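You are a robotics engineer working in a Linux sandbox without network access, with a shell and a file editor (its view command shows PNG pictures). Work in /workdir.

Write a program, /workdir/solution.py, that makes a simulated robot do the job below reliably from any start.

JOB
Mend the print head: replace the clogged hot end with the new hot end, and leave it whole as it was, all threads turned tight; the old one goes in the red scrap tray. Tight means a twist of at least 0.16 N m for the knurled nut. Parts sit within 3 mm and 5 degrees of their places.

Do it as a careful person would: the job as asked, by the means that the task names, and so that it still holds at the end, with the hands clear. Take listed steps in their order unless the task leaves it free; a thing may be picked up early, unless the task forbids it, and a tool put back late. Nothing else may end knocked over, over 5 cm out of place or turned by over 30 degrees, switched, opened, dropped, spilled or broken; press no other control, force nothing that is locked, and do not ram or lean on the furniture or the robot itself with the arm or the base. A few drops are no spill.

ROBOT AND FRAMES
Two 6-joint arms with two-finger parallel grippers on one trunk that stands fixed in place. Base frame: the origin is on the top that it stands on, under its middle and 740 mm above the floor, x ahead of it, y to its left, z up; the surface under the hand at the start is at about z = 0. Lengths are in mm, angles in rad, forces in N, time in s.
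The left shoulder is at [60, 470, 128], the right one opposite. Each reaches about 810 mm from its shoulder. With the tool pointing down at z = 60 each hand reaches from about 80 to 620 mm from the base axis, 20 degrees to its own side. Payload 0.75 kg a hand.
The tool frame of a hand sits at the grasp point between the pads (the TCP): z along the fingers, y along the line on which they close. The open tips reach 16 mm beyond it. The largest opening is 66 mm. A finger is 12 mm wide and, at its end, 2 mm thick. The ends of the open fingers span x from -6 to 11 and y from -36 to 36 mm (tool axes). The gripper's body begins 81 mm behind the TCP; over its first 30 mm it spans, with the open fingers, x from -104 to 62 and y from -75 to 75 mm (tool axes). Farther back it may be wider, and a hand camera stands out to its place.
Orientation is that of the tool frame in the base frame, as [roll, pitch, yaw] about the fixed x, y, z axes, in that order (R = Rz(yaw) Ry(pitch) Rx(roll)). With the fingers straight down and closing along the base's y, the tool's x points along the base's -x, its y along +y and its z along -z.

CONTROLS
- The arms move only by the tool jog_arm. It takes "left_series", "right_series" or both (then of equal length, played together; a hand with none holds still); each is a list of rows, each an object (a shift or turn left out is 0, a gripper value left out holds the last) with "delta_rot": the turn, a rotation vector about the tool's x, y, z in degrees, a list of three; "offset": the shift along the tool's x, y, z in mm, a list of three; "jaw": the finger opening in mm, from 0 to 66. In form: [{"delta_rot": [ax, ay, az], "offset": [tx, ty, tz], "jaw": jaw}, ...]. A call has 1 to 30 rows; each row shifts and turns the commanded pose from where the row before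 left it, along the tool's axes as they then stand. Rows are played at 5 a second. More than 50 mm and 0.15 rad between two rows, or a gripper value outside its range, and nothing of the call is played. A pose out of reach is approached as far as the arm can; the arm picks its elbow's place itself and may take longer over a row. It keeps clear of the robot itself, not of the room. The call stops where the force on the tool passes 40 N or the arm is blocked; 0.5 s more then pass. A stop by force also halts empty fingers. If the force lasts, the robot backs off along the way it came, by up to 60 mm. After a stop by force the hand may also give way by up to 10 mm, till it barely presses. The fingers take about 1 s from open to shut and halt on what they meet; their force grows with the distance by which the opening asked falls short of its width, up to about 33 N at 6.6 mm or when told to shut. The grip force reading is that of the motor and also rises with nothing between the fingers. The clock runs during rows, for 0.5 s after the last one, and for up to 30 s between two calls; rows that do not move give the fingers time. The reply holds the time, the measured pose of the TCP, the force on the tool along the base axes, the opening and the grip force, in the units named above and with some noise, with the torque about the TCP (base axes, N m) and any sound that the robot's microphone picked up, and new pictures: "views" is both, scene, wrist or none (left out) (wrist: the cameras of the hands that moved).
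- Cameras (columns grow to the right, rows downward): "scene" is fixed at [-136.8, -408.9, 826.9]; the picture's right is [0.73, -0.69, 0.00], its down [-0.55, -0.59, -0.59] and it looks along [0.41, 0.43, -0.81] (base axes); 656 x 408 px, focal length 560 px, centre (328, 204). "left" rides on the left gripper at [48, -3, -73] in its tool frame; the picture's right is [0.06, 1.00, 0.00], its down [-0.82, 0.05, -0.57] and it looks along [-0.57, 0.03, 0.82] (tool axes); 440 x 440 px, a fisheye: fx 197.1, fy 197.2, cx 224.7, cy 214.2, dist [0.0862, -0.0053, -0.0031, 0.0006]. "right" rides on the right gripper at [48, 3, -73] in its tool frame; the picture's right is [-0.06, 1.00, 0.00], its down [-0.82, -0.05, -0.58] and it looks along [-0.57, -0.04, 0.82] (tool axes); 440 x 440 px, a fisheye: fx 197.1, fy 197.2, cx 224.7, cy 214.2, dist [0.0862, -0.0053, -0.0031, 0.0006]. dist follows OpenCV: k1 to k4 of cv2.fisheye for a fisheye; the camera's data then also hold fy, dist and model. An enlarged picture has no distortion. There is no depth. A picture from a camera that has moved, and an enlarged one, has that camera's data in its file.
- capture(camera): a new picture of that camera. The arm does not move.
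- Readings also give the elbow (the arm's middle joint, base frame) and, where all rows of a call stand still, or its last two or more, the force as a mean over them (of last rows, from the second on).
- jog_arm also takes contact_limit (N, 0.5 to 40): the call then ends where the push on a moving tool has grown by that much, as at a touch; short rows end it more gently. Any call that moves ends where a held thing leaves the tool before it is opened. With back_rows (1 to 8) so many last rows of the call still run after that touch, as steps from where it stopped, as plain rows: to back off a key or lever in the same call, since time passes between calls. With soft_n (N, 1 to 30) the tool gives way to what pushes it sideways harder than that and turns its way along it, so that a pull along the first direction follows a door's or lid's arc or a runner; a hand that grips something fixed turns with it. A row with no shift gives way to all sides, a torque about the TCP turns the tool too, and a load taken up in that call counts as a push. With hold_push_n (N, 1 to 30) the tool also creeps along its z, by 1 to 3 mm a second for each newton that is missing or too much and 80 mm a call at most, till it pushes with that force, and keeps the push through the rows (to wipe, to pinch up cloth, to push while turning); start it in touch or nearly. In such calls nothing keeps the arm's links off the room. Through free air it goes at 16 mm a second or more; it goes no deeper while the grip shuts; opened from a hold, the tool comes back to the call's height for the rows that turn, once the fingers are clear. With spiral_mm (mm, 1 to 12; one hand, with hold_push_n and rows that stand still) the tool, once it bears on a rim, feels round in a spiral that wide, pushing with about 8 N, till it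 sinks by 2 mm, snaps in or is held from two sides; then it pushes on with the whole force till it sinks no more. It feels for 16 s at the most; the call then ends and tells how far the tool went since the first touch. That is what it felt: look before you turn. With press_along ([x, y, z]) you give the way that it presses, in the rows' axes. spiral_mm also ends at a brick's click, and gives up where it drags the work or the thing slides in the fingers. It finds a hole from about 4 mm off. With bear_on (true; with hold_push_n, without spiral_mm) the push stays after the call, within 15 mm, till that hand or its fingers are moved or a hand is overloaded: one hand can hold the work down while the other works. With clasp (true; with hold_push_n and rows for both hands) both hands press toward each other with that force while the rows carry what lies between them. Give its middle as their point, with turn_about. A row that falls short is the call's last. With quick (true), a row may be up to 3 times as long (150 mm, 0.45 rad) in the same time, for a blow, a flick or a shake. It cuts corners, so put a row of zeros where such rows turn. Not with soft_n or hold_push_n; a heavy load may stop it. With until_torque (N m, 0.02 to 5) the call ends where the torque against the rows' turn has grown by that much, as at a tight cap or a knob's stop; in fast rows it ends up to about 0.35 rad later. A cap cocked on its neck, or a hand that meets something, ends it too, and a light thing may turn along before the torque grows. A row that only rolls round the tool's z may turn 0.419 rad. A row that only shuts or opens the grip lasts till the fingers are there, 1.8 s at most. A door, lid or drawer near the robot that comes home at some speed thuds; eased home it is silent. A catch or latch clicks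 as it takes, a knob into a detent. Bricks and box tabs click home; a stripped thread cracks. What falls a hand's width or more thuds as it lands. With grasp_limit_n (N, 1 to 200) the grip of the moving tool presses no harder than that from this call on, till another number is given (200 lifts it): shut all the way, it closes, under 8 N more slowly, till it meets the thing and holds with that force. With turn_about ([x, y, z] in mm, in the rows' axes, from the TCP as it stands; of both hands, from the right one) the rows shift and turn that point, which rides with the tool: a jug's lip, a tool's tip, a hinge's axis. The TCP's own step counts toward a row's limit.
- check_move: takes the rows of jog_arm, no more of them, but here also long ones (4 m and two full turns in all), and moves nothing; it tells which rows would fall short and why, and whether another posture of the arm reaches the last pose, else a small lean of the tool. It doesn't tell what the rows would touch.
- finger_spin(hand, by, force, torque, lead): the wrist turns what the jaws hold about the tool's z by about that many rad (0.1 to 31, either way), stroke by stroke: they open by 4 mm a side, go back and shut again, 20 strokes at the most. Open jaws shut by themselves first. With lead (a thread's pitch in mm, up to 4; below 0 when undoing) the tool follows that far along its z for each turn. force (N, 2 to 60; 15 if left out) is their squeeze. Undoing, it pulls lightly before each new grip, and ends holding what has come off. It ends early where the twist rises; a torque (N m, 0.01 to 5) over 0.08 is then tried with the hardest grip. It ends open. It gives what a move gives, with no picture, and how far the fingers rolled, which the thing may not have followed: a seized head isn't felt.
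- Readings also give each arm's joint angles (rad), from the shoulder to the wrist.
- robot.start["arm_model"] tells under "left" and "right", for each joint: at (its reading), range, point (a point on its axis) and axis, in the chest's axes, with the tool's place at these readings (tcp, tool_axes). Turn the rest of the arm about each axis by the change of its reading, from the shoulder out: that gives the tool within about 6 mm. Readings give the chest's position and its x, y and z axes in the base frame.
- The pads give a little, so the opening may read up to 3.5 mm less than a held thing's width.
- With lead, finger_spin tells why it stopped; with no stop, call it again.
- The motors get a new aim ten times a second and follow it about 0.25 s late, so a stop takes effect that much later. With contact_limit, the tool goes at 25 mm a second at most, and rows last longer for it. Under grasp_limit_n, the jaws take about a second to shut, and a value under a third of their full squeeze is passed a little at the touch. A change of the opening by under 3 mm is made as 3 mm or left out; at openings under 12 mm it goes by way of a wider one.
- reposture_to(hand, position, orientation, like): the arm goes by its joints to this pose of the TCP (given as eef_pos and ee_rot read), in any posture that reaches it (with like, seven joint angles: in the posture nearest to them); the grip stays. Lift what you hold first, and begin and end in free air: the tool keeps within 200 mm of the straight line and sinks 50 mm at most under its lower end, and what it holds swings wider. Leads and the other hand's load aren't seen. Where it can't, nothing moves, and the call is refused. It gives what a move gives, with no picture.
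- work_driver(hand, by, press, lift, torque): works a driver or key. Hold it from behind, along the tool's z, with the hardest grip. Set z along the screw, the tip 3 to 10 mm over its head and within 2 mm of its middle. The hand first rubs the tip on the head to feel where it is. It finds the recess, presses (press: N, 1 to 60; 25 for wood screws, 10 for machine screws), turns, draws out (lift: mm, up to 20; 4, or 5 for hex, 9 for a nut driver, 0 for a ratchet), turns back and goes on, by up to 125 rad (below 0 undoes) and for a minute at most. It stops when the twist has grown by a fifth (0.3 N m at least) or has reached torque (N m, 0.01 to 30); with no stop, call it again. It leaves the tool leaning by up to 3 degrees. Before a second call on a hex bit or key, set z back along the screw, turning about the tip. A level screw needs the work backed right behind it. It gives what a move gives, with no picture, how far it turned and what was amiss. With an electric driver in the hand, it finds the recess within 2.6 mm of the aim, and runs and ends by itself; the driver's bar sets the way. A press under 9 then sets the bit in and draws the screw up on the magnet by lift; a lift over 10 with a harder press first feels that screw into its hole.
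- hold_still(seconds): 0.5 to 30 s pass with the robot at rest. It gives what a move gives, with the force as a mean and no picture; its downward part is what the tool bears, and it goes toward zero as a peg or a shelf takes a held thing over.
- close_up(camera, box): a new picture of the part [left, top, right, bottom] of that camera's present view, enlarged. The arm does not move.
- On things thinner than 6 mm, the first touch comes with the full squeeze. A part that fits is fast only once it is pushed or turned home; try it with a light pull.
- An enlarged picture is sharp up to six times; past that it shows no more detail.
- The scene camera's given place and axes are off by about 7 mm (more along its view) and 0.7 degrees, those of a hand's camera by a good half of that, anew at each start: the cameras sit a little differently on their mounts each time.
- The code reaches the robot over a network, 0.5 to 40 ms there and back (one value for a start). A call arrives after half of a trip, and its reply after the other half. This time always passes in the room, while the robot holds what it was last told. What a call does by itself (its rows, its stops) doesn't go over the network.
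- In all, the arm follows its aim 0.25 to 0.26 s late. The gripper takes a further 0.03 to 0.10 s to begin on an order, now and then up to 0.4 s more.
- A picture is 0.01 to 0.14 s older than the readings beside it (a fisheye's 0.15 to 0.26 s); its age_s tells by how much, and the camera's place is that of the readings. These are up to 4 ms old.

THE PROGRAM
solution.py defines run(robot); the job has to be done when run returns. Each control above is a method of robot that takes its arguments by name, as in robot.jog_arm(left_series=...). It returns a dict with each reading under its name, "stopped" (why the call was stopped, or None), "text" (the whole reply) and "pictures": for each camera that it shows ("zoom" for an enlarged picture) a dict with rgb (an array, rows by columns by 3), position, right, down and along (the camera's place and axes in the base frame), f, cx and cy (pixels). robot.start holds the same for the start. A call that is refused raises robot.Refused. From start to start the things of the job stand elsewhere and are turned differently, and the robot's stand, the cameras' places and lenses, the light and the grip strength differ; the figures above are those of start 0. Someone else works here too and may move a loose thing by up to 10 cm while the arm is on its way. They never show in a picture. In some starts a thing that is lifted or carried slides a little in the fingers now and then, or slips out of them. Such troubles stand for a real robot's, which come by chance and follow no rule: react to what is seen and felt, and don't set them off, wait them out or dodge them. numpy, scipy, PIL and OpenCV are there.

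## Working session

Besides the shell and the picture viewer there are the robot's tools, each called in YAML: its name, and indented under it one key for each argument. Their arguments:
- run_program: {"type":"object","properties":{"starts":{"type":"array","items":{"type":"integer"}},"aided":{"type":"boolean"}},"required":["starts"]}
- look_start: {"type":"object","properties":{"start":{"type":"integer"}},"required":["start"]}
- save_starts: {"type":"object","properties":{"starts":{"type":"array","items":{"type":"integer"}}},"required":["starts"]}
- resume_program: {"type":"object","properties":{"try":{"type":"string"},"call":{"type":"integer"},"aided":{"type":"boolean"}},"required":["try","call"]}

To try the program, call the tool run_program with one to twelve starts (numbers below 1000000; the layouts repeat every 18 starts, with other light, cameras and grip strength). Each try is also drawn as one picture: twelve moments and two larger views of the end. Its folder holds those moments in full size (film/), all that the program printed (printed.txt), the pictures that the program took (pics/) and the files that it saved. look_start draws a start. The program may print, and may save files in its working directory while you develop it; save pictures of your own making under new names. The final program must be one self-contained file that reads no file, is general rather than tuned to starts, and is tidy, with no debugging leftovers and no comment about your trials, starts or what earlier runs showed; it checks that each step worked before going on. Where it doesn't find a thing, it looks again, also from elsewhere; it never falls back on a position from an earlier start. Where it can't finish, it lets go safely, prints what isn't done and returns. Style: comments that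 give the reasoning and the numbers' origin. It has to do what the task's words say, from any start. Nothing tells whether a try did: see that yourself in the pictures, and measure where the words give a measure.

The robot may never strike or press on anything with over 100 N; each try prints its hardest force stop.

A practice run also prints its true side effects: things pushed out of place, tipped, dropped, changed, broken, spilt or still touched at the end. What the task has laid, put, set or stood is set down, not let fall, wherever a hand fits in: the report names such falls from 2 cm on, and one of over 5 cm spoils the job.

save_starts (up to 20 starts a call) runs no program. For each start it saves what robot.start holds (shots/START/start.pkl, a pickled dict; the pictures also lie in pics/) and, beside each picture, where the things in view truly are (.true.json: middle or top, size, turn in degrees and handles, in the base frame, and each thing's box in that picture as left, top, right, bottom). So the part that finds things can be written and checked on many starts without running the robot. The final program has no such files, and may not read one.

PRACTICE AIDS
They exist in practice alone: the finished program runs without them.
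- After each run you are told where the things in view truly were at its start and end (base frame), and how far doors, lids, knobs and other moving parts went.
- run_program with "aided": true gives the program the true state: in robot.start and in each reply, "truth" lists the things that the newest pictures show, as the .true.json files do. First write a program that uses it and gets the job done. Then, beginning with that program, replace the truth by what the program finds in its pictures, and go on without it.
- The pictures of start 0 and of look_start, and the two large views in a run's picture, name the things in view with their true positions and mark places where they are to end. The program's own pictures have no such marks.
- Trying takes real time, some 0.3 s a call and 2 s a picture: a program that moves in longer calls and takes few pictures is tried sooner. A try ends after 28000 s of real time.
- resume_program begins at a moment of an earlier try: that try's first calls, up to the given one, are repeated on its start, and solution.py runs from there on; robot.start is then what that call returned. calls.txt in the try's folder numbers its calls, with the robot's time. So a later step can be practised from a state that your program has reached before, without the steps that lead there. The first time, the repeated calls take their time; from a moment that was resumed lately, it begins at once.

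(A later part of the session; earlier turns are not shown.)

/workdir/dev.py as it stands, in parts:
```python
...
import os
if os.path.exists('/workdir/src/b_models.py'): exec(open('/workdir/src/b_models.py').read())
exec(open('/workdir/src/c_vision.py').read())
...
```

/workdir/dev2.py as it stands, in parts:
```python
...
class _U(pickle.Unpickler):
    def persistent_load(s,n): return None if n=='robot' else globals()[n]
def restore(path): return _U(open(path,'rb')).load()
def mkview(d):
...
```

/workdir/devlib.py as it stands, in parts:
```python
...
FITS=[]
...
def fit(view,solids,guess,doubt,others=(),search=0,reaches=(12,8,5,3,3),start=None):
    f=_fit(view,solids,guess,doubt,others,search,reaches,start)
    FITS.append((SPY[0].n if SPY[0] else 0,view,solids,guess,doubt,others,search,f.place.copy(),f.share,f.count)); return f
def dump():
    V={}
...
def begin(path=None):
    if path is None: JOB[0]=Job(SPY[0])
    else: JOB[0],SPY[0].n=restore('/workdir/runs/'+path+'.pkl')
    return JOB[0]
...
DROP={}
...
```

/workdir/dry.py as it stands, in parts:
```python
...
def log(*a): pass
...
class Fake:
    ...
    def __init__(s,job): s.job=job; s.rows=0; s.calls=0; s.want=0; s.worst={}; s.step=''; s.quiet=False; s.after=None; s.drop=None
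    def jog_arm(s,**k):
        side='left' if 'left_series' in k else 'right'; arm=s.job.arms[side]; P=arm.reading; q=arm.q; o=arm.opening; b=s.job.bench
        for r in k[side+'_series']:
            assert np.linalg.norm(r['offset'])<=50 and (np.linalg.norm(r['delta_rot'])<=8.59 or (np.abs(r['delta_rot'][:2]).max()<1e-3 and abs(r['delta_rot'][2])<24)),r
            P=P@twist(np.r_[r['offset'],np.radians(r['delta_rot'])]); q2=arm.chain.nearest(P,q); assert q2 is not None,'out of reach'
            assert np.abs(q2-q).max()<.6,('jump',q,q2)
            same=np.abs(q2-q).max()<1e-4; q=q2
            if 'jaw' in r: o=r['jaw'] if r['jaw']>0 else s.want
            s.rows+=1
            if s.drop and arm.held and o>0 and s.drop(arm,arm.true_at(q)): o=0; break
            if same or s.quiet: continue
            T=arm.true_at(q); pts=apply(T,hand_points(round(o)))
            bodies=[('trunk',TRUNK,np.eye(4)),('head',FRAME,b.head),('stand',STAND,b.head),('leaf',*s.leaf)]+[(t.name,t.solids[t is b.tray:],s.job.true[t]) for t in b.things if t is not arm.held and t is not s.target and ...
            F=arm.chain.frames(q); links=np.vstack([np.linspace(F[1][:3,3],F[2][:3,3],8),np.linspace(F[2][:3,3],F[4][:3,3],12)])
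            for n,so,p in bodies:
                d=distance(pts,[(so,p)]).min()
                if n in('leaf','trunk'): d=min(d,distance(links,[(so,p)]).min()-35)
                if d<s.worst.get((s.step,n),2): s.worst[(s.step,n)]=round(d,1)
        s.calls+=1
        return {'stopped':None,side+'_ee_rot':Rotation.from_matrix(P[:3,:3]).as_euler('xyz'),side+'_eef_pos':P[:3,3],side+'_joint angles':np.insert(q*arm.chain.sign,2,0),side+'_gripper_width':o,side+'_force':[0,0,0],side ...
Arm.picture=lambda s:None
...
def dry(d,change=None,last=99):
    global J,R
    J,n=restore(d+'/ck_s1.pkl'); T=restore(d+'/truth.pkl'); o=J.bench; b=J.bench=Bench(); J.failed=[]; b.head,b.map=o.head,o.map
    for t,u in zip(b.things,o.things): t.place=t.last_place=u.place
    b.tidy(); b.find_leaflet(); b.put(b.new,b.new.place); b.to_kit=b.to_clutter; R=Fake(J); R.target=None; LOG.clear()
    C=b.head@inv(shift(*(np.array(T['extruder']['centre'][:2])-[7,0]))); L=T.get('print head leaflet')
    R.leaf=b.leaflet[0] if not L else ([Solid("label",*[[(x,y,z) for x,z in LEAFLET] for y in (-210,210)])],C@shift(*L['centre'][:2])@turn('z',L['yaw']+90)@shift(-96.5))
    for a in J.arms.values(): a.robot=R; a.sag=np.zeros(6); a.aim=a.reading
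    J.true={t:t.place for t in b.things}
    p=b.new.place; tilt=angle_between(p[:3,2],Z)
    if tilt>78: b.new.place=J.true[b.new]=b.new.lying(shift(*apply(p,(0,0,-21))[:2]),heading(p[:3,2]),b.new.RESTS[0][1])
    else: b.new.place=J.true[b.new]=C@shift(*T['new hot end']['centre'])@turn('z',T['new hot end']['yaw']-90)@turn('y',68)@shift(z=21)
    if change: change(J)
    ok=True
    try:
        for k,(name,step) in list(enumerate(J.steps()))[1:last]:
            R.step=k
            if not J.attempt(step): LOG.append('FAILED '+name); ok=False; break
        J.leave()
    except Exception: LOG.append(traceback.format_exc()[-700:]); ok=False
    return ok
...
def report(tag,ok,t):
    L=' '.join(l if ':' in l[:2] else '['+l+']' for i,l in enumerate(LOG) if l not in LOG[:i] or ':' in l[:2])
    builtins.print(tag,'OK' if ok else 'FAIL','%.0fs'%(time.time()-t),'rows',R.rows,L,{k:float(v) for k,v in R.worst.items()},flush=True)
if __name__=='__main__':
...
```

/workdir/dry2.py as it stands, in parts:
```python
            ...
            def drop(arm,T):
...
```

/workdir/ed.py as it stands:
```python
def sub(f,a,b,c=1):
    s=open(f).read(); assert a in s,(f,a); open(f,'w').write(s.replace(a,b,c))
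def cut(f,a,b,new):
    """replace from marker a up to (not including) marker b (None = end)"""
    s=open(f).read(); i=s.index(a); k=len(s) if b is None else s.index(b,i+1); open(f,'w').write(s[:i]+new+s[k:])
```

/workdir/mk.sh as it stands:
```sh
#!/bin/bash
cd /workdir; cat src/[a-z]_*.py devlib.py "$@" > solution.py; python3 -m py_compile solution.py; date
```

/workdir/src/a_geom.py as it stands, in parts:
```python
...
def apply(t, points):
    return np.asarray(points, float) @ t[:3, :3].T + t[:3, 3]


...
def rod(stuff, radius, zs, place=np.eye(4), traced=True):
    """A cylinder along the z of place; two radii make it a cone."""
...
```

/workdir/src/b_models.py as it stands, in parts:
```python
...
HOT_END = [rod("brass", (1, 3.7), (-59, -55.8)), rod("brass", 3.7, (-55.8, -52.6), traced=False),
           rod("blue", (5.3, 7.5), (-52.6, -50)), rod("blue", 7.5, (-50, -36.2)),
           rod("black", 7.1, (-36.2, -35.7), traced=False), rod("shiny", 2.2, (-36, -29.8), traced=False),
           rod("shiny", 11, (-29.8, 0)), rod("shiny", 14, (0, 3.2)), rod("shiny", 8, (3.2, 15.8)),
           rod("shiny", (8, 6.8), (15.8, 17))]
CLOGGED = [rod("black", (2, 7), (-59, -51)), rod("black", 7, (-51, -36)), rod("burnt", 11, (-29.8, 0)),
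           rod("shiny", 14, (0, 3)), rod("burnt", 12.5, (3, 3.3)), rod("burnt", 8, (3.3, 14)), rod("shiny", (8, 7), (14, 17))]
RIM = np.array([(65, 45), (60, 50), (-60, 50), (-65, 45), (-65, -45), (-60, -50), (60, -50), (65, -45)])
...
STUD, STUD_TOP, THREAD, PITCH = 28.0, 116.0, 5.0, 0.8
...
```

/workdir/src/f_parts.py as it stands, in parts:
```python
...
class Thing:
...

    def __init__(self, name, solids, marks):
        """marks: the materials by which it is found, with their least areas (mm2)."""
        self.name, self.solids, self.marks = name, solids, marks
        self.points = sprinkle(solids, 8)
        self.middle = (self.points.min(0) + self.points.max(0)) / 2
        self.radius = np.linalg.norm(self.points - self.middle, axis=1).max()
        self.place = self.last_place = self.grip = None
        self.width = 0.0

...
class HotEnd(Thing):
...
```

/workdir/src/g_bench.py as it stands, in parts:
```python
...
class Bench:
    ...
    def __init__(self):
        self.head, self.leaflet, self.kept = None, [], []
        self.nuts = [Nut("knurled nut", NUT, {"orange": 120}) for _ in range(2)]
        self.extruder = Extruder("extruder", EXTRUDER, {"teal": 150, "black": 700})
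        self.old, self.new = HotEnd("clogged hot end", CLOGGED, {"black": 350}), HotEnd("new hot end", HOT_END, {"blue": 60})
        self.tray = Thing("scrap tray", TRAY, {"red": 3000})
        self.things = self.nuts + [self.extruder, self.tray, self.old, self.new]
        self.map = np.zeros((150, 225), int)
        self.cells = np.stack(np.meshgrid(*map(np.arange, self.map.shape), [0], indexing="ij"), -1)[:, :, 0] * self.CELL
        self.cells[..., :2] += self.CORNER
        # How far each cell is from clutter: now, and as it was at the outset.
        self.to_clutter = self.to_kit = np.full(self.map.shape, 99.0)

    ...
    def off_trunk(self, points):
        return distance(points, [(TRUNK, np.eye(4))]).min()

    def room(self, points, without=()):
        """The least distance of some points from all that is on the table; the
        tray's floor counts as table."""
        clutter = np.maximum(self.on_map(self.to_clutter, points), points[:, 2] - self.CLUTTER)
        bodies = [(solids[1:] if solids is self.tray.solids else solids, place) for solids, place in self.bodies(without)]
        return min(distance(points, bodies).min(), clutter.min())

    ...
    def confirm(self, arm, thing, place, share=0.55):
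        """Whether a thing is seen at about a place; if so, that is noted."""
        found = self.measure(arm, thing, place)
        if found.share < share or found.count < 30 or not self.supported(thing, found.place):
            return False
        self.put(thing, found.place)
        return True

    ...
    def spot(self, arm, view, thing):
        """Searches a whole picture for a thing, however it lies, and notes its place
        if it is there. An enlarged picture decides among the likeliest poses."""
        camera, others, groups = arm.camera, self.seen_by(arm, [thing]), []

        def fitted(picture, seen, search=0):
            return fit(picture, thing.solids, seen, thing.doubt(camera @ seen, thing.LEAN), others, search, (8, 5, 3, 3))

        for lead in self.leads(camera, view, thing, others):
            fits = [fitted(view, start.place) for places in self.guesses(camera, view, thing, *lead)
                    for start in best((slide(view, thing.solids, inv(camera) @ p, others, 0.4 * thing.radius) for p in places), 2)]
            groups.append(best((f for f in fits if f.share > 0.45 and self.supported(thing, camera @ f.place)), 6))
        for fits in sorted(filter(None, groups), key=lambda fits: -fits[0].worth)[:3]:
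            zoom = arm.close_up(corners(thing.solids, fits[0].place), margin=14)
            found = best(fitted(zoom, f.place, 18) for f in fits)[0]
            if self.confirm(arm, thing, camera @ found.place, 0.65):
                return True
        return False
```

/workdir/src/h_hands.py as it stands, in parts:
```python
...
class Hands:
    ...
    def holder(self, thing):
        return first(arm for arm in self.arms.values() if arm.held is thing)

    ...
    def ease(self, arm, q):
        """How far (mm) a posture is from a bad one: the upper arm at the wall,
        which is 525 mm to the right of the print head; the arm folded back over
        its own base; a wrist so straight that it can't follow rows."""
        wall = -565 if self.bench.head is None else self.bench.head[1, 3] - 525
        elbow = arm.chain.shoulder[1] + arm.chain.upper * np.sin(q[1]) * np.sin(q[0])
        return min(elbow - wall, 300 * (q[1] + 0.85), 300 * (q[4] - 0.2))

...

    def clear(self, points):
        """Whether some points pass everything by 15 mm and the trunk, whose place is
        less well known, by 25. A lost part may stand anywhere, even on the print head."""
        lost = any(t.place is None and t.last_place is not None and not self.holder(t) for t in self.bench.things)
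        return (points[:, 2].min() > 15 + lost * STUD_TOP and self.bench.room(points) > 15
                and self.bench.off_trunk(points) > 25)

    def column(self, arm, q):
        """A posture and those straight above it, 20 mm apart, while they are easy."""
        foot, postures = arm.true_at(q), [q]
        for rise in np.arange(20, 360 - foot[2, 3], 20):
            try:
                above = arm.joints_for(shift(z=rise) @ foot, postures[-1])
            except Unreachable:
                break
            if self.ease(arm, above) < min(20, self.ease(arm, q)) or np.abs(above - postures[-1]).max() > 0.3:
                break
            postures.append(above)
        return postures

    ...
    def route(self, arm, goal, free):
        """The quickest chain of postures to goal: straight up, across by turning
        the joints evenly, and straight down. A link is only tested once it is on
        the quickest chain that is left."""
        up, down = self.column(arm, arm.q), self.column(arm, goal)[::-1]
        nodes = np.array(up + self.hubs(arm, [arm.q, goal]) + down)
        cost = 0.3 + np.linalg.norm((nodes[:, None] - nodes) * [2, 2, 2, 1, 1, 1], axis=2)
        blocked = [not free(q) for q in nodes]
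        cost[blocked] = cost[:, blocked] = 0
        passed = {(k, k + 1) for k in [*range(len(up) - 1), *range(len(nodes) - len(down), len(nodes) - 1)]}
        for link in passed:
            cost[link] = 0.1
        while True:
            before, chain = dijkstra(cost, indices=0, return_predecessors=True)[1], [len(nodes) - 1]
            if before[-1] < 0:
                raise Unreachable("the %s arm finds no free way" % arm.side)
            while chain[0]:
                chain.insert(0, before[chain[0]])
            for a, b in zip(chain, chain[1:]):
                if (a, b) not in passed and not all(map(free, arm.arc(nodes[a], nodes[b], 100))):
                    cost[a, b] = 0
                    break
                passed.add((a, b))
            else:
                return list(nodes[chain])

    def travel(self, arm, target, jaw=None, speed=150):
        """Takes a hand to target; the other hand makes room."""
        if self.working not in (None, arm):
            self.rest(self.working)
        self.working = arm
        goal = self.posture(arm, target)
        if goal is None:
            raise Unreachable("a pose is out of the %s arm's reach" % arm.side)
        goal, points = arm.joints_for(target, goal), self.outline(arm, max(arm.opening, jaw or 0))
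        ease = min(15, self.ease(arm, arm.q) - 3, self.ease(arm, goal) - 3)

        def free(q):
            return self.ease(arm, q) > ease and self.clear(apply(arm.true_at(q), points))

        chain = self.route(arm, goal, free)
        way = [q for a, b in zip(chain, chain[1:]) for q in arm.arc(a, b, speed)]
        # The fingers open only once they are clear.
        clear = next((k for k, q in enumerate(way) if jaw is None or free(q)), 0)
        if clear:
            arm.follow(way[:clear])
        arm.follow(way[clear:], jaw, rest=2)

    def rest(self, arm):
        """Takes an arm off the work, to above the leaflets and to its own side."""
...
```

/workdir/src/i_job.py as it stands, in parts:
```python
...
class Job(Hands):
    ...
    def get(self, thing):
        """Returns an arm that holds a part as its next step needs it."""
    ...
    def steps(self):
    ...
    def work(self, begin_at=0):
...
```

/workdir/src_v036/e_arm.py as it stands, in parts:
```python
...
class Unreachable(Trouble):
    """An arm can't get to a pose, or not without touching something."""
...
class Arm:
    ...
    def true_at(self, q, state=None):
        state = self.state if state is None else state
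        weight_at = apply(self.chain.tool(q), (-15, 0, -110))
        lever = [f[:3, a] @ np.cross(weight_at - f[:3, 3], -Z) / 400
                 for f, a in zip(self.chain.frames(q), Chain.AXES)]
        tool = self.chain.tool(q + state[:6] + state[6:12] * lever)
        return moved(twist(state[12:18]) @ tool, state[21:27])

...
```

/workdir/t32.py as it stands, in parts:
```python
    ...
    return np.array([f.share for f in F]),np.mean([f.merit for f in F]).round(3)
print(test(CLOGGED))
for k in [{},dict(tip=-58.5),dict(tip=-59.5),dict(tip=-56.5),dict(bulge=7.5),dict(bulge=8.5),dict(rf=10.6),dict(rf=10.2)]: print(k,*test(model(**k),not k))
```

View /workdir/v/a.png

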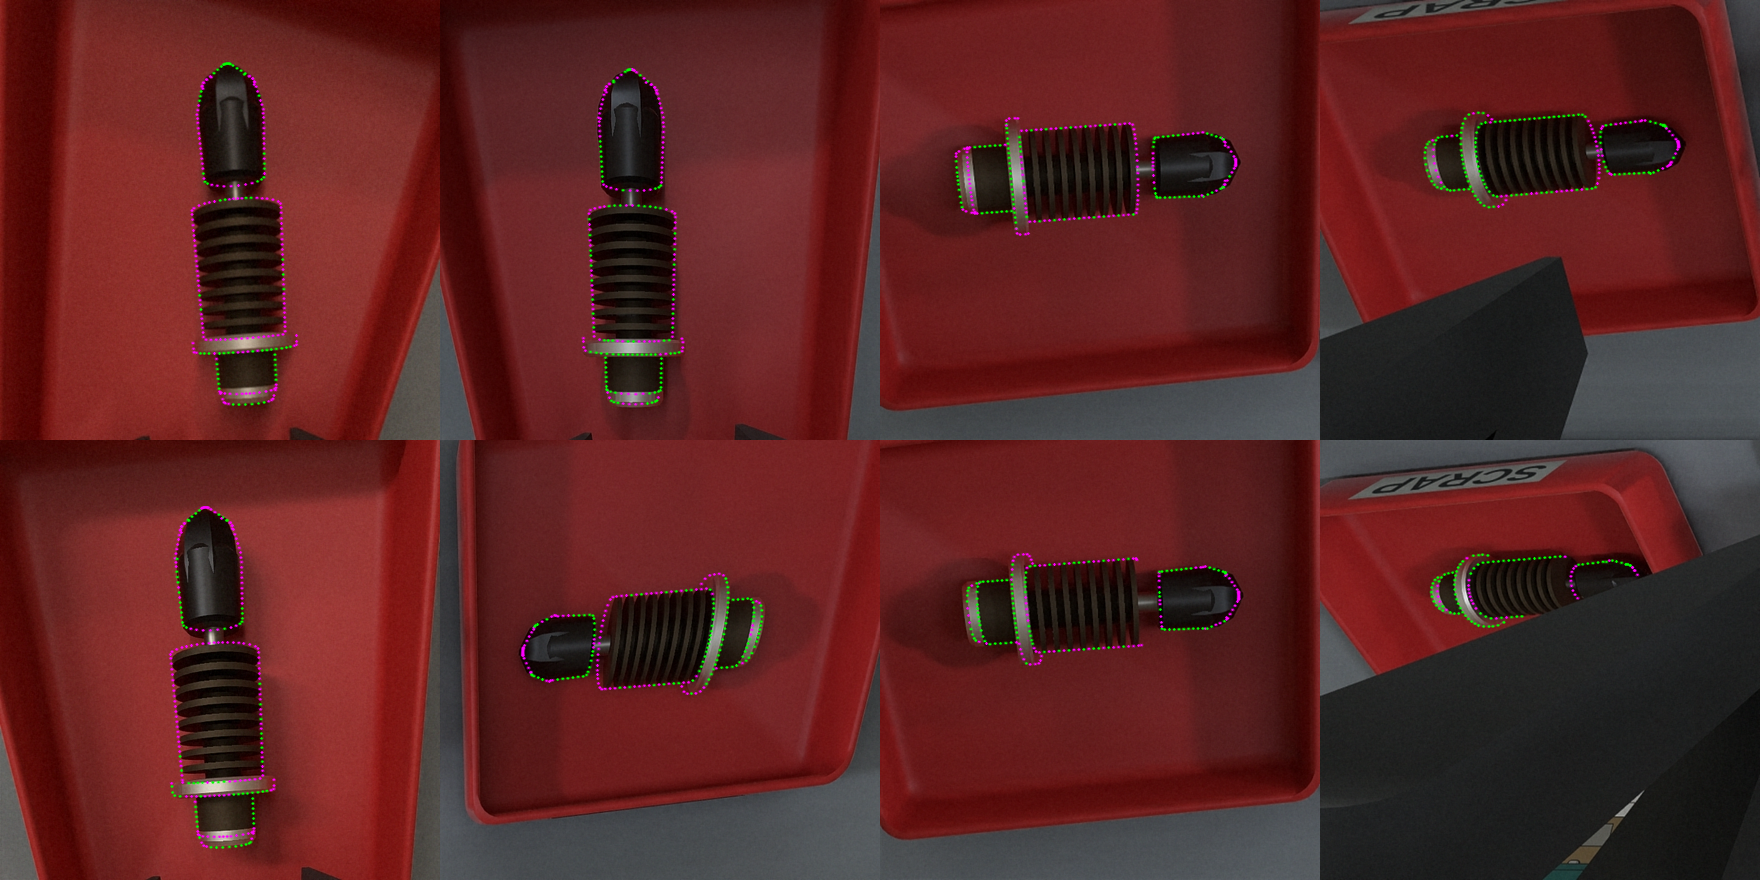

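```bash
cd /workdir && python3 - <<'EOF'
from ed import *
sub('src/b_models.py','''CLOGGED = [rod("black", (2, 7), (-59, -51)), rod("black", 7, (-51, -36)), rod("burnt", 11, (-29.8, 0)),
           rod("shiny", 14, (0, 3)), rod("burnt", 12.5, (3, 3.3)), rod("burnt", 8, (3.3, 14)), rod("shiny", (8, 7), (14, 17))]''',
'''CLOGGED = [rod("black", (1.5, 7.3), (-58.5, -52.5)), rod("black", 7.3, (-52.5, -36)), rod("burnt", 11, (-29.8, 0)),
           rod("shiny", 14, (0, 3)), rod("burnt", 12.5, (3, 3.3)), rod("burnt", 8, (3.3, 14)), rod("shiny", (8, 7), (14, 17))]''')
f='src/f_parts.py'
sub(f,'''    def __init__(self, name, solids, marks):
        """marks: the materials by which it is found, with their least areas (mm2)."""
        self.name, self.solids, self.marks = name, solids, marks
''','''    def __init__(self, name, solids, marks, shows=1.0):
        """marks: the materials by which it is found, with their least areas (mm2);
        shows: the share of its outline that stands out from its own shadow."""
        self.name, self.solids, self.marks, self.shows = name, solids, marks, shows
''')
f='src/g_bench.py'
sub(f,'''        self.old, self.new = HotEnd("clogged hot end", CLOGGED, {"black": 350}), HotEnd("new hot end", HOT_END, {"blue": 60})
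''','''        self.old = HotEnd("clogged hot end", CLOGGED, {"black": 350}, shows=0.75)
        self.new = HotEnd("new hot end", HOT_END, {"blue": 60})
''')
sub(f,"if found.share < share or found.count < 30","if found.share < share * thing.shows or found.count < 30")
sub(f,"if f.share > 0.45 and self.supported","if f.share > 0.45 * thing.shows and self.supported")
f='src/h_hands.py'
cut(f,'    def clear(self','    def column(','''    def clear(self, points, floor=15):
        """Whether some points stay over a floor, 15 mm from everything, and 25 mm
        from the trunk, whose place is less well known."""
        return points[:, 2].min() > floor and self.bench.room(points) > 15 and self.bench.off_trunk(points) > 25

''')
sub(f,'''                raise Unreachable("the %s arm finds no free way" % arm.side)
''','''                return None
''')
sub(f,'''        """The quickest chain of postures to goal: straight up,''','''        """The quickest chain of postures to goal, if any: straight up,''')
cut(f,'''        def free(q):
''','''        way = [q for a, b in zip(chain''','''        def free(q):
            return self.ease(arm, q) > ease and self.clear(apply(arm.true_at(q), points), floor)

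        # A lost part may stand anywhere, even on the print head; the hand then keeps as high as it can.
        lost = any(t.place is None and t.last_place is not None and not self.holder(t) for t in self.bench.things)
        for floor in (STUD_TOP + 15, 90, 50, 15) if lost else (15,):
            chain = self.route(arm, goal, free)
            if chain:
                break
        else:
            raise Unreachable("the %s arm finds no free way" % arm.side)
''')
f='dry.py'
sub(f,"s.drop(arm,arm.true_at(q)): o=0; break","s.drop(arm,arm.true_at(q)): o=0; stop='dropped'; break")
sub(f,"o=arm.opening; b=s.job.bench","o=arm.opening; b=s.job.bench; stop=None")
sub(f,"return {'stopped':None,","return {'stopped':stop,")
sub(f,"traceback.format_exc()[-700:]","traceback.format_exc()[-250:].replace('\\n',' ')")
sub(f,"L=' '.join(","L=' '.join(")
sub(f,"'rows',R.rows,L,","L.replace('trying again: ','').replace(' slipped out of the fingers','~'),")
sub('devlib.py',"FITS.append((","if start is None: FITS.append((")
EOF
sed -i 's/^print(test(CLOGGED))/print(test(CLOGGED)); sys.exit()/' t32.py; python3 t32.py
export OMP_NUM_THREADS=1 OPENBLAS_NUM_THREADS=1
nohup python3 dry2.py 2 3 4 7 8 9 10 13 16 18 19 20 21 22 28 30 32 34 > v/d3.txt 2>&1 &
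nohup python3 dry2.py 40 42 43 44 46 $(seq 51 71) > v/d4.txt 2>&1 &
cat > e39.py <<'EOF'
def run2(robot):
    j=begin(); b=j.bench; rng=np.random.default_rng(int(abs(robot.start['left_eef_pos'][0]*10))); steps=j.steps
    def wrap(k,step):
        def f():
            t,lo,hi={1:(b.nuts[0],2,12),2:(b.nuts[1],1,9),3:(b.extruder,6,15),4:(b.old,8,20),5:(b.new,5,30),6:(b.extruder,3,22),7:(b.nuts[0],3,20),8:(b.nuts[1],3,20)}.get(k,(None,0,0))
            if k in plan: plan.remove(k); DROP[t]=int(rng.integers(lo,hi))
            step(); DROP.clear()
        return f
    plan=[int(rng.integers(1,3)),int(rng.choice([3,6])),int(rng.choice([4,5])),int(rng.integers(7,9))]; log('PLAN',plan)
    S=[(n,wrap(k,s)) for k,(n,s) in enumerate(steps())]; Job.steps=lambda s:S
    j.work()
EOF
./mk.sh e39.py
```

```text
(array([0.55, 0.49, 0.55, 0.71, 0.59, 0.63, 0.63, 0.74, 0.54, 0.59, 0.59]), np.float64(0.355))
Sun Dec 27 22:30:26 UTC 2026
```

run_program:
  starts: [15,16,19,21,23,26]
  aided: true

```text
start 15: the program ran to its end; ended at 301 s after 195 calls; force stops 0; side effects: none; picture: runs/039_start15/film.png
truly, at the start (base frame, mm): new hot end middle [260.0, 76.0, 12.0], turned -35.0 degrees; extruder middle [198.0, -40.0, 94.0], turned -90.0 degrees; knurled nut middle [191.0, -12.0, 116.0], turned -90.0 degrees; knurled nut middle [191.0, -68.0, 116.0], turned -90.0 degrees; scrap top [206.0, -215.0, 4.0], turned -87.0 degrees; print head leaflet middle [415.0, -136.0, 133.0], turned -89.0 degrees; spacer middle [253.0, 218.0, 6.0], turned -99.0 degrees; spacer middle [322.0, 217.0, 6.0], turned -101.0 degrees; crank middle [388.0, 209.0, 16.0], turned -82.0 degrees; planet gear middle [184.0, 221.0, 11.0], turned -72.0 degrees; red scrap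 tray middle [206.0, -215.0, 16.0], turned -87.0 degrees; planet gear middle [252.0, 286.0, 11.0], turned -77.0 degrees; spacer middle [321.0, 284.0, 6.0], turned -92.0 degrees; thumb nut middle [387.0, 280.0, 8.0], turned -90.0 degrees; planet gear middle [189.0, 287.0, 11.0], turned -115.0 degrees; brass bush middle [253.0, 350.0, 11.0], turned -109.0 degrees
truly, at the end (base frame, mm): new hot end middle [260.0, 76.0, 12.0], turned -35.0 degrees; extruder middle [198.0, -40.0, 94.0], turned -90.0 degrees; knurled nut middle [95.0, -89.0, 8.0], turned 139.0 degrees; knurled nut middle [105.0, 69.0, 8.0], turned -12.0 degrees; scrap top [206.0, -215.0, 4.0], turned -87.0 degrees; red scrap tray middle [206.0, -215.0, 16.0], turned -87.0 degrees; sun gear middle [315.0, 415.0, 24.0], turned -72.0 degrees; thumb nut middle [316.0, 350.0, 8.0], turned -90.0 degrees; brass bush middle [254.0, 411.0, 11.0], turned -76.0 degrees; gearbox leaflet middle [574.0, 540.0, 133.0], turned -90.0 degrees; brass bush middle [253.0, 350.0, 11.0], turned -109.0 degrees; thumb nut middle [387.0, 280.0, 8.0], turned -90.0 degrees; spacer middle [321.0, 284.0, 6.0], turned -92.0 degrees; gearbox base middle [249.0, 540.0, 32.0], turned -90.0 degrees; planet gear middle [252.0, 286.0, 11.0], turned -77.0 degrees; large bearing middle [185.0, 415.0, 4.0], turned -97.0 degrees
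trying again: the knurled nut slipped out of the fingers
CRASH AttributeError("'NoneType' object has no attribute 'worth'")

start 16: the program ran to its end; ended at 5 s after 7 calls; force stops 0; side effects: none; picture: runs/039_start16/film.png
truly, at the start (base frame, mm): new hot end middle [320.0, -92.0, 17.0], turned -89.0 degrees; extruder middle [248.0, -90.0, 94.0], turned -90.0 degrees; knurled nut middle [241.0, -62.0, 116.0], turned -90.0 degrees; knurled nut middle [241.0, -118.0, 116.0], turned -90.0 degrees; scrap top [256.0, -265.0, 4.0], turned -87.0 degrees; sun gear middle [365.0, 365.0, 24.0], turned -72.0 degrees; gearbox base middle [299.0, 490.0, 32.0], turned -90.0 degrees; gearbox leaflet middle [625.0, 490.0, 133.0], turned -90.0 degrees; thumb nut middle [430.0, 362.0, 8.0], turned -90.0 degrees; red scrap tray middle [256.0, -265.0, 16.0], turned -87.0 degrees; brass bush middle [304.0, 361.0, 11.0], turned -76.0 degrees; print head leaflet middle [469.0, -189.0, 133.0], turned -93.0 degrees; thumb nut middle [366.0, 300.0, 8.0], turned -90.0 degrees; large bearing middle [438.0, 300.0, 4.0], turned -83.0 degrees; brass bush middle [303.0, 300.0, 11.0], turned -109.0 degrees; large bearing middle [235.0, 365.0, 4.0], turned -97.0 degrees
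truly, at the end (base frame, mm): new hot end middle [320.0, -92.0, 17.0], turned -89.0 degrees; extruder middle [248.0, -90.0, 94.0], turned -90.0 degrees; knurled nut middle [241.0, -62.0, 116.0], turned -90.0 degrees; knurled nut middle [241.0, -118.0, 116.0], turned -90.0 degrees; scrap top [256.0, -265.0, 4.0], turned -87.0 degrees; red scrap tray middle [256.0, -265.0, 16.0], turned -87.0 degrees; sun gear middle [365.0, 365.0, 24.0], turned -72.0 degrees; thumb nut middle [430.0, 362.0, 8.0], turned -90.0 degrees; brass bush middle [304.0, 361.0, 11.0], turned -76.0 degrees; print head leaflet middle [469.0, -189.0, 133.0], turned -93.0 degrees; gearbox base middle [299.0, 490.0, 32.0], turned -90.0 degrees; thumb nut middle [366.0, 300.0, 8.0], turned -90.0 degrees; brass bush middle [303.0, 300.0, 11.0], turned -109.0 degrees; large bearing middle [438.0, 300.0, 4.0], turned -83.0 degrees; gearbox leaflet middle [625.0, 490.0, 133.0], turned -90.0 degrees; large bearing middle [235.0, 365.0, 4.0], turned -97.0 degrees
CRASH AttributeError("'NoneType' object has no attribute 'worth'")

start 19: the program ran to its end; ended at 7 s after 7 calls; force stops 0; side effects: none; picture: runs/039_start19/film.png
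truly, at the start (base frame, mm): new hot end middle [260.0, 49.0, 12.0], turned 128.0 degrees; extruder middle [248.0, -40.0, 94.0], turned -90.0 degrees; knurled nut middle [241.0, -12.0, 116.0], turned -90.0 degrees; knurled nut middle [241.0, -68.0, 116.0], turned -90.0 degrees; scrap top [256.0, -215.0, 4.0], turned -87.0 degrees; red scrap tray middle [256.0, -215.0, 16.0], turned -87.0 degrees; spacer middle [303.0, 218.0, 6.0], turned -99.0 degrees; planet gear middle [234.0, 221.0, 11.0], turned -72.0 degrees; spacer middle [372.0, 217.0, 6.0], turned -101.0 degrees; print head leaflet middle [566.0, -91.0, 133.0], turned -103.0 degrees; crank middle [438.0, 209.0, 16.0], turned -82.0 degrees; planet gear middle [302.0, 286.0, 11.0], turned -77.0 degrees; planet gear middle [239.0, 287.0, 11.0], turned -115.0 degrees; spacer middle [371.0, 284.0, 6.0], turned -92.0 degrees; thumb nut middle [437.0, 280.0, 8.0], turned -90.0 degrees; brass bush middle [303.0, 350.0, 11.0], turned -109.0 degrees
truly, at the end (base frame, mm): new hot end middle [260.0, 49.0, 12.0], turned 128.0 degrees; extruder middle [248.0, -40.0, 94.0], turned -90.0 degrees; knurled nut middle [241.0, -12.0, 116.0], turned -90.0 degrees; knurled nut middle [241.0, -68.0, 116.0], turned -90.0 degrees; scrap top [256.0, -215.0, 4.0], turned -87.0 degrees; red scrap tray middle [256.0, -215.0, 16.0], turned -87.0 degrees; sun gear middle [365.0, 415.0, 24.0], turned -72.0 degrees; thumb nut middle [430.0, 412.0, 8.0], turned -90.0 degrees; thumb nut middle [366.0, 350.0, 8.0], turned -90.0 degrees; brass bush middle [304.0, 411.0, 11.0], turned -76.0 degrees; brass bush middle [303.0, 350.0, 11.0], turned -109.0 degrees; large bearing middle [438.0, 350.0, 4.0], turned -83.0 degrees; spacer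 middle [371.0, 284.0, 6.0], turned -92.0 degrees; thumb nut middle [437.0, 280.0, 8.0], turned -90.0 degrees; gearbox base middle [299.0, 540.0, 32.0], turned -90.0 degrees; planet gear middle [302.0, 286.0, 11.0], turned -77.0 degrees
CRASH AttributeError("'NoneType' object has no attribute 'worth'")

start 21: the program ran to its end; ended at 6 s after 7 calls; force stops 0; side effects: none; picture: runs/039_start21/film.png
truly, at the start (base frame, mm): new hot end middle [286.0, 130.0, 12.0], turned 145.0 degrees; extruder middle [248.0, -40.0, 94.0], turned -90.0 degrees; knurled nut middle [241.0, -12.0, 116.0], turned -90.0 degrees; knurled nut middle [241.0, -68.0, 116.0], turned -90.0 degrees; scrap top [256.0, -215.0, 4.0], turned -87.0 degrees; red scrap tray middle [256.0, -215.0, 16.0], turned -87.0 degrees; print head leaflet middle [460.0, -51.0, 133.0], turned -92.0 degrees; spacer middle [303.0, 218.0, 6.0], turned -99.0 degrees; planet gear middle [234.0, 221.0, 11.0], turned -72.0 degrees; spacer middle [372.0, 217.0, 6.0], turned -101.0 degrees; crank middle [438.0, 209.0, 16.0], turned -82.0 degrees; planet gear middle [302.0, 286.0, 11.0], turned -77.0 degrees; planet gear middle [239.0, 287.0, 11.0], turned -115.0 degrees; spacer middle [371.0, 284.0, 6.0], turned -92.0 degrees; thumb nut middle [437.0, 280.0, 8.0], turned -90.0 degrees; brass bush middle [303.0, 350.0, 11.0], turned -109.0 degrees
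truly, at the end (base frame, mm): new hot end middle [286.0, 130.0, 12.0], turned 145.0 degrees; extruder middle [248.0, -40.0, 94.0], turned -90.0 degrees; knurled nut middle [241.0, -12.0, 116.0], turned -90.0 degrees; knurled nut middle [241.0, -68.0, 116.0], turned -90.0 degrees; scrap top [256.0, -215.0, 4.0], turned -87.0 degrees; red scrap tray middle [256.0, -215.0, 16.0], turned -87.0 degrees; sun gear middle [365.0, 415.0, 24.0], turned -72.0 degrees; thumb nut middle [366.0, 350.0, 8.0], turned -90.0 degrees; brass bush middle [304.0, 411.0, 11.0], turned -76.0 degrees; print head leaflet middle [460.0, -51.0, 133.0], turned -92.0 degrees; brass bush middle [303.0, 350.0, 11.0], turned -109.0 degrees; large bearing middle [438.0, 350.0, 4.0], turned -83.0 degrees; spacer middle [371.0, 284.0, 6.0], turned -92.0 degrees; gearbox base middle [299.0, 540.0, 32.0], turned -90.0 degrees; thumb nut middle [437.0, 280.0, 8.0], turned -90.0 degrees; planet gear middle [302.0, 286.0, 11.0], turned -77.0 degrees
CRASH AttributeError("'NoneType' object has no attribute 'worth'")

start 23: the program ran to its end; ended at 13 s after 14 calls; force stops 0; side effects: none; picture: runs/039_start23/film.png
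truly, at the start (base frame, mm): new hot end middle [299.0, 89.0, 12.0], turned -92.0 degrees; extruder middle [198.0, -90.0, 94.0], turned -90.0 degrees; knurled nut middle [191.0, -62.0, 116.0], turned -90.0 degrees; knurled nut middle [191.0, -118.0, 116.0], turned -90.0 degrees; scrap top [206.0, -265.0, 4.0], turned -87.0 degrees; gearbox leaflet middle [575.0, 490.0, 133.0], turned -90.0 degrees; thumb nut middle [380.0, 362.0, 8.0], turned -90.0 degrees; sun gear middle [315.0, 365.0, 24.0], turned -72.0 degrees; gearbox base middle [249.0, 490.0, 32.0], turned -90.0 degrees; brass bush middle [254.0, 361.0, 11.0], turned -76.0 degrees; large bearing middle [388.0, 300.0, 4.0], turned -83.0 degrees; red scrap tray middle [206.0, -265.0, 16.0], turned -87.0 degrees; thumb nut middle [316.0, 300.0, 8.0], turned -90.0 degrees; print head leaflet middle [487.0, -152.0, 133.0], turned -92.0 degrees; top bridge middle [385.0, 680.0, 4.0], turned -70.0 degrees; brass bush middle [253.0, 300.0, 11.0], turned -109.0 degrees
truly, at the end (base frame, mm): new hot end middle [299.0, 89.0, 12.0], turned -92.0 degrees; extruder middle [198.0, -90.0, 94.0], turned -90.0 degrees; knurled nut middle [191.0, -62.0, 116.0], turned -90.0 degrees; knurled nut middle [191.0, -118.0, 116.0], turned -90.0 degrees; scrap top [206.0, -265.0, 4.0], turned -87.0 degrees; planet gear middle [184.0, 171.0, 11.0], turned -72.0 degrees; spacer middle [253.0, 168.0, 6.0], turned -99.0 degrees; planet gear middle [189.0, 237.0, 11.0], turned -115.0 degrees; planet gear middle [252.0, 236.0, 11.0], turned -77.0 degrees; spacer middle [322.0, 167.0, 6.0], turned -101.0 degrees; spacer middle [321.0, 234.0, 6.0], turned -92.0 degrees; brass bush middle [187.0, 300.0, 11.0], turned -109.0 degrees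; brass bush middle [253.0, 300.0, 11.0], turned -109.0 degrees; crank middle [388.0, 159.0, 16.0], turned -82.0 degrees; thumb nut middle [387.0, 230.0, 8.0], turned -90.0 degrees; brass bush middle [254.0, 361.0, 11.0], turned -76.0 degrees
CRASH AttributeError("'NoneType' object has no attribute 'worth'")

start 26: the program ran to its end; ended at 7 s after 9 calls; force stops 0; side effects: none; picture: runs/039_start26/film.png
truly, at the start (base frame, mm): new hot end middle [95.0, 92.0, 12.0], turned -8.0 degrees; extruder middle [198.0, -40.0, 94.0], turned -90.0 degrees; knurled nut middle [191.0, -12.0, 116.0], turned -90.0 degrees; knurled nut middle [191.0, -68.0, 116.0], turned -90.0 degrees; scrap top [206.0, -215.0, 4.0], turned -87.0 degrees; print head leaflet middle [399.0, -151.0, 133.0], turned -89.0 degrees; red scrap tray middle [206.0, -215.0, 16.0], turned -87.0 degrees; spacer middle [253.0, 217.0, 6.0], turned -99.0 degrees; spacer middle [322.0, 217.0, 6.0], turned -101.0 degrees; crank middle [388.0, 209.0, 16.0], turned -82.0 degrees; planet gear middle [184.0, 221.0, 11.0], turned -73.0 degrees; planet gear middle [252.0, 286.0, 11.0], turned -77.0 degrees; spacer middle [321.0, 284.0, 6.0], turned -92.0 degrees; thumb nut middle [387.0, 280.0, 8.0], turned -90.0 degrees; planet gear middle [189.0, 287.0, 11.0], turned -115.0 degrees; brass bush middle [253.0, 350.0, 11.0], turned -109.0 degrees
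truly, at the end (base frame, mm): new hot end middle [95.0, 92.0, 12.0], turned -8.0 degrees; extruder middle [198.0, -40.0, 94.0], turned -90.0 degrees; knurled nut middle [191.0, -12.0, 116.0], turned -90.0 degrees; knurled nut middle [191.0, -68.0, 116.0], turned -90.0 degrees; scrap top [206.0, -215.0, 4.0], turned -87.0 degrees; red scrap tray middle [206.0, -215.0, 16.0], turned -87.0 degrees; print head leaflet middle [399.0, -151.0, 133.0], turned -89.0 degrees; thumb nut middle [381.0, 412.0, 8.0], turned -90.0 degrees; sun gear middle [315.0, 415.0, 24.0], turned -72.0 degrees; gearbox leaflet middle [575.0, 540.0, 133.0], turned -90.0 degrees; large bearing middle [388.0, 350.0, 4.0], turned -83.0 degrees; thumb nut middle [316.0, 350.0, 8.0], turned -90.0 degrees; brass bush middle [255.0, 411.0, 11.0], turned -76.0 degrees; thumb nut middle [387.0, 280.0, 8.0], turned -90.0 degrees; brass bush middle [253.0, 350.0, 11.0], turned -109.0 degrees; spacer middle [321.0, 284.0, 6.0], turned -92.0 degrees
CRASH AttributeError("'NoneType' object has no attribute 'worth'")
```

```bash
cd /workdir && python3 - <<'EOF'
from ed import *
sub('devlib.py',"f.share,f.count)); return f","f.share,f.count))\n    return f")
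EOF
./mk.sh e39.py; grep -n "def fit" -A4 devlib.py | cut -c1-160
```

```text
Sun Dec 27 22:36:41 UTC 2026
44:def fit(view,solids,guess,doubt,others=(),search=0,reaches=(12,8,5,3,3),start=None):
45-    f=_fit(view,solids,guess,doubt,others,search,reaches,start)
46-    if start is None: FITS.append((SPY[0].n if SPY[0] else 0,view,solids,guess,doubt,others,search,f.place.copy(),f.share,f.count))
47-    return f
48-def dump():
```

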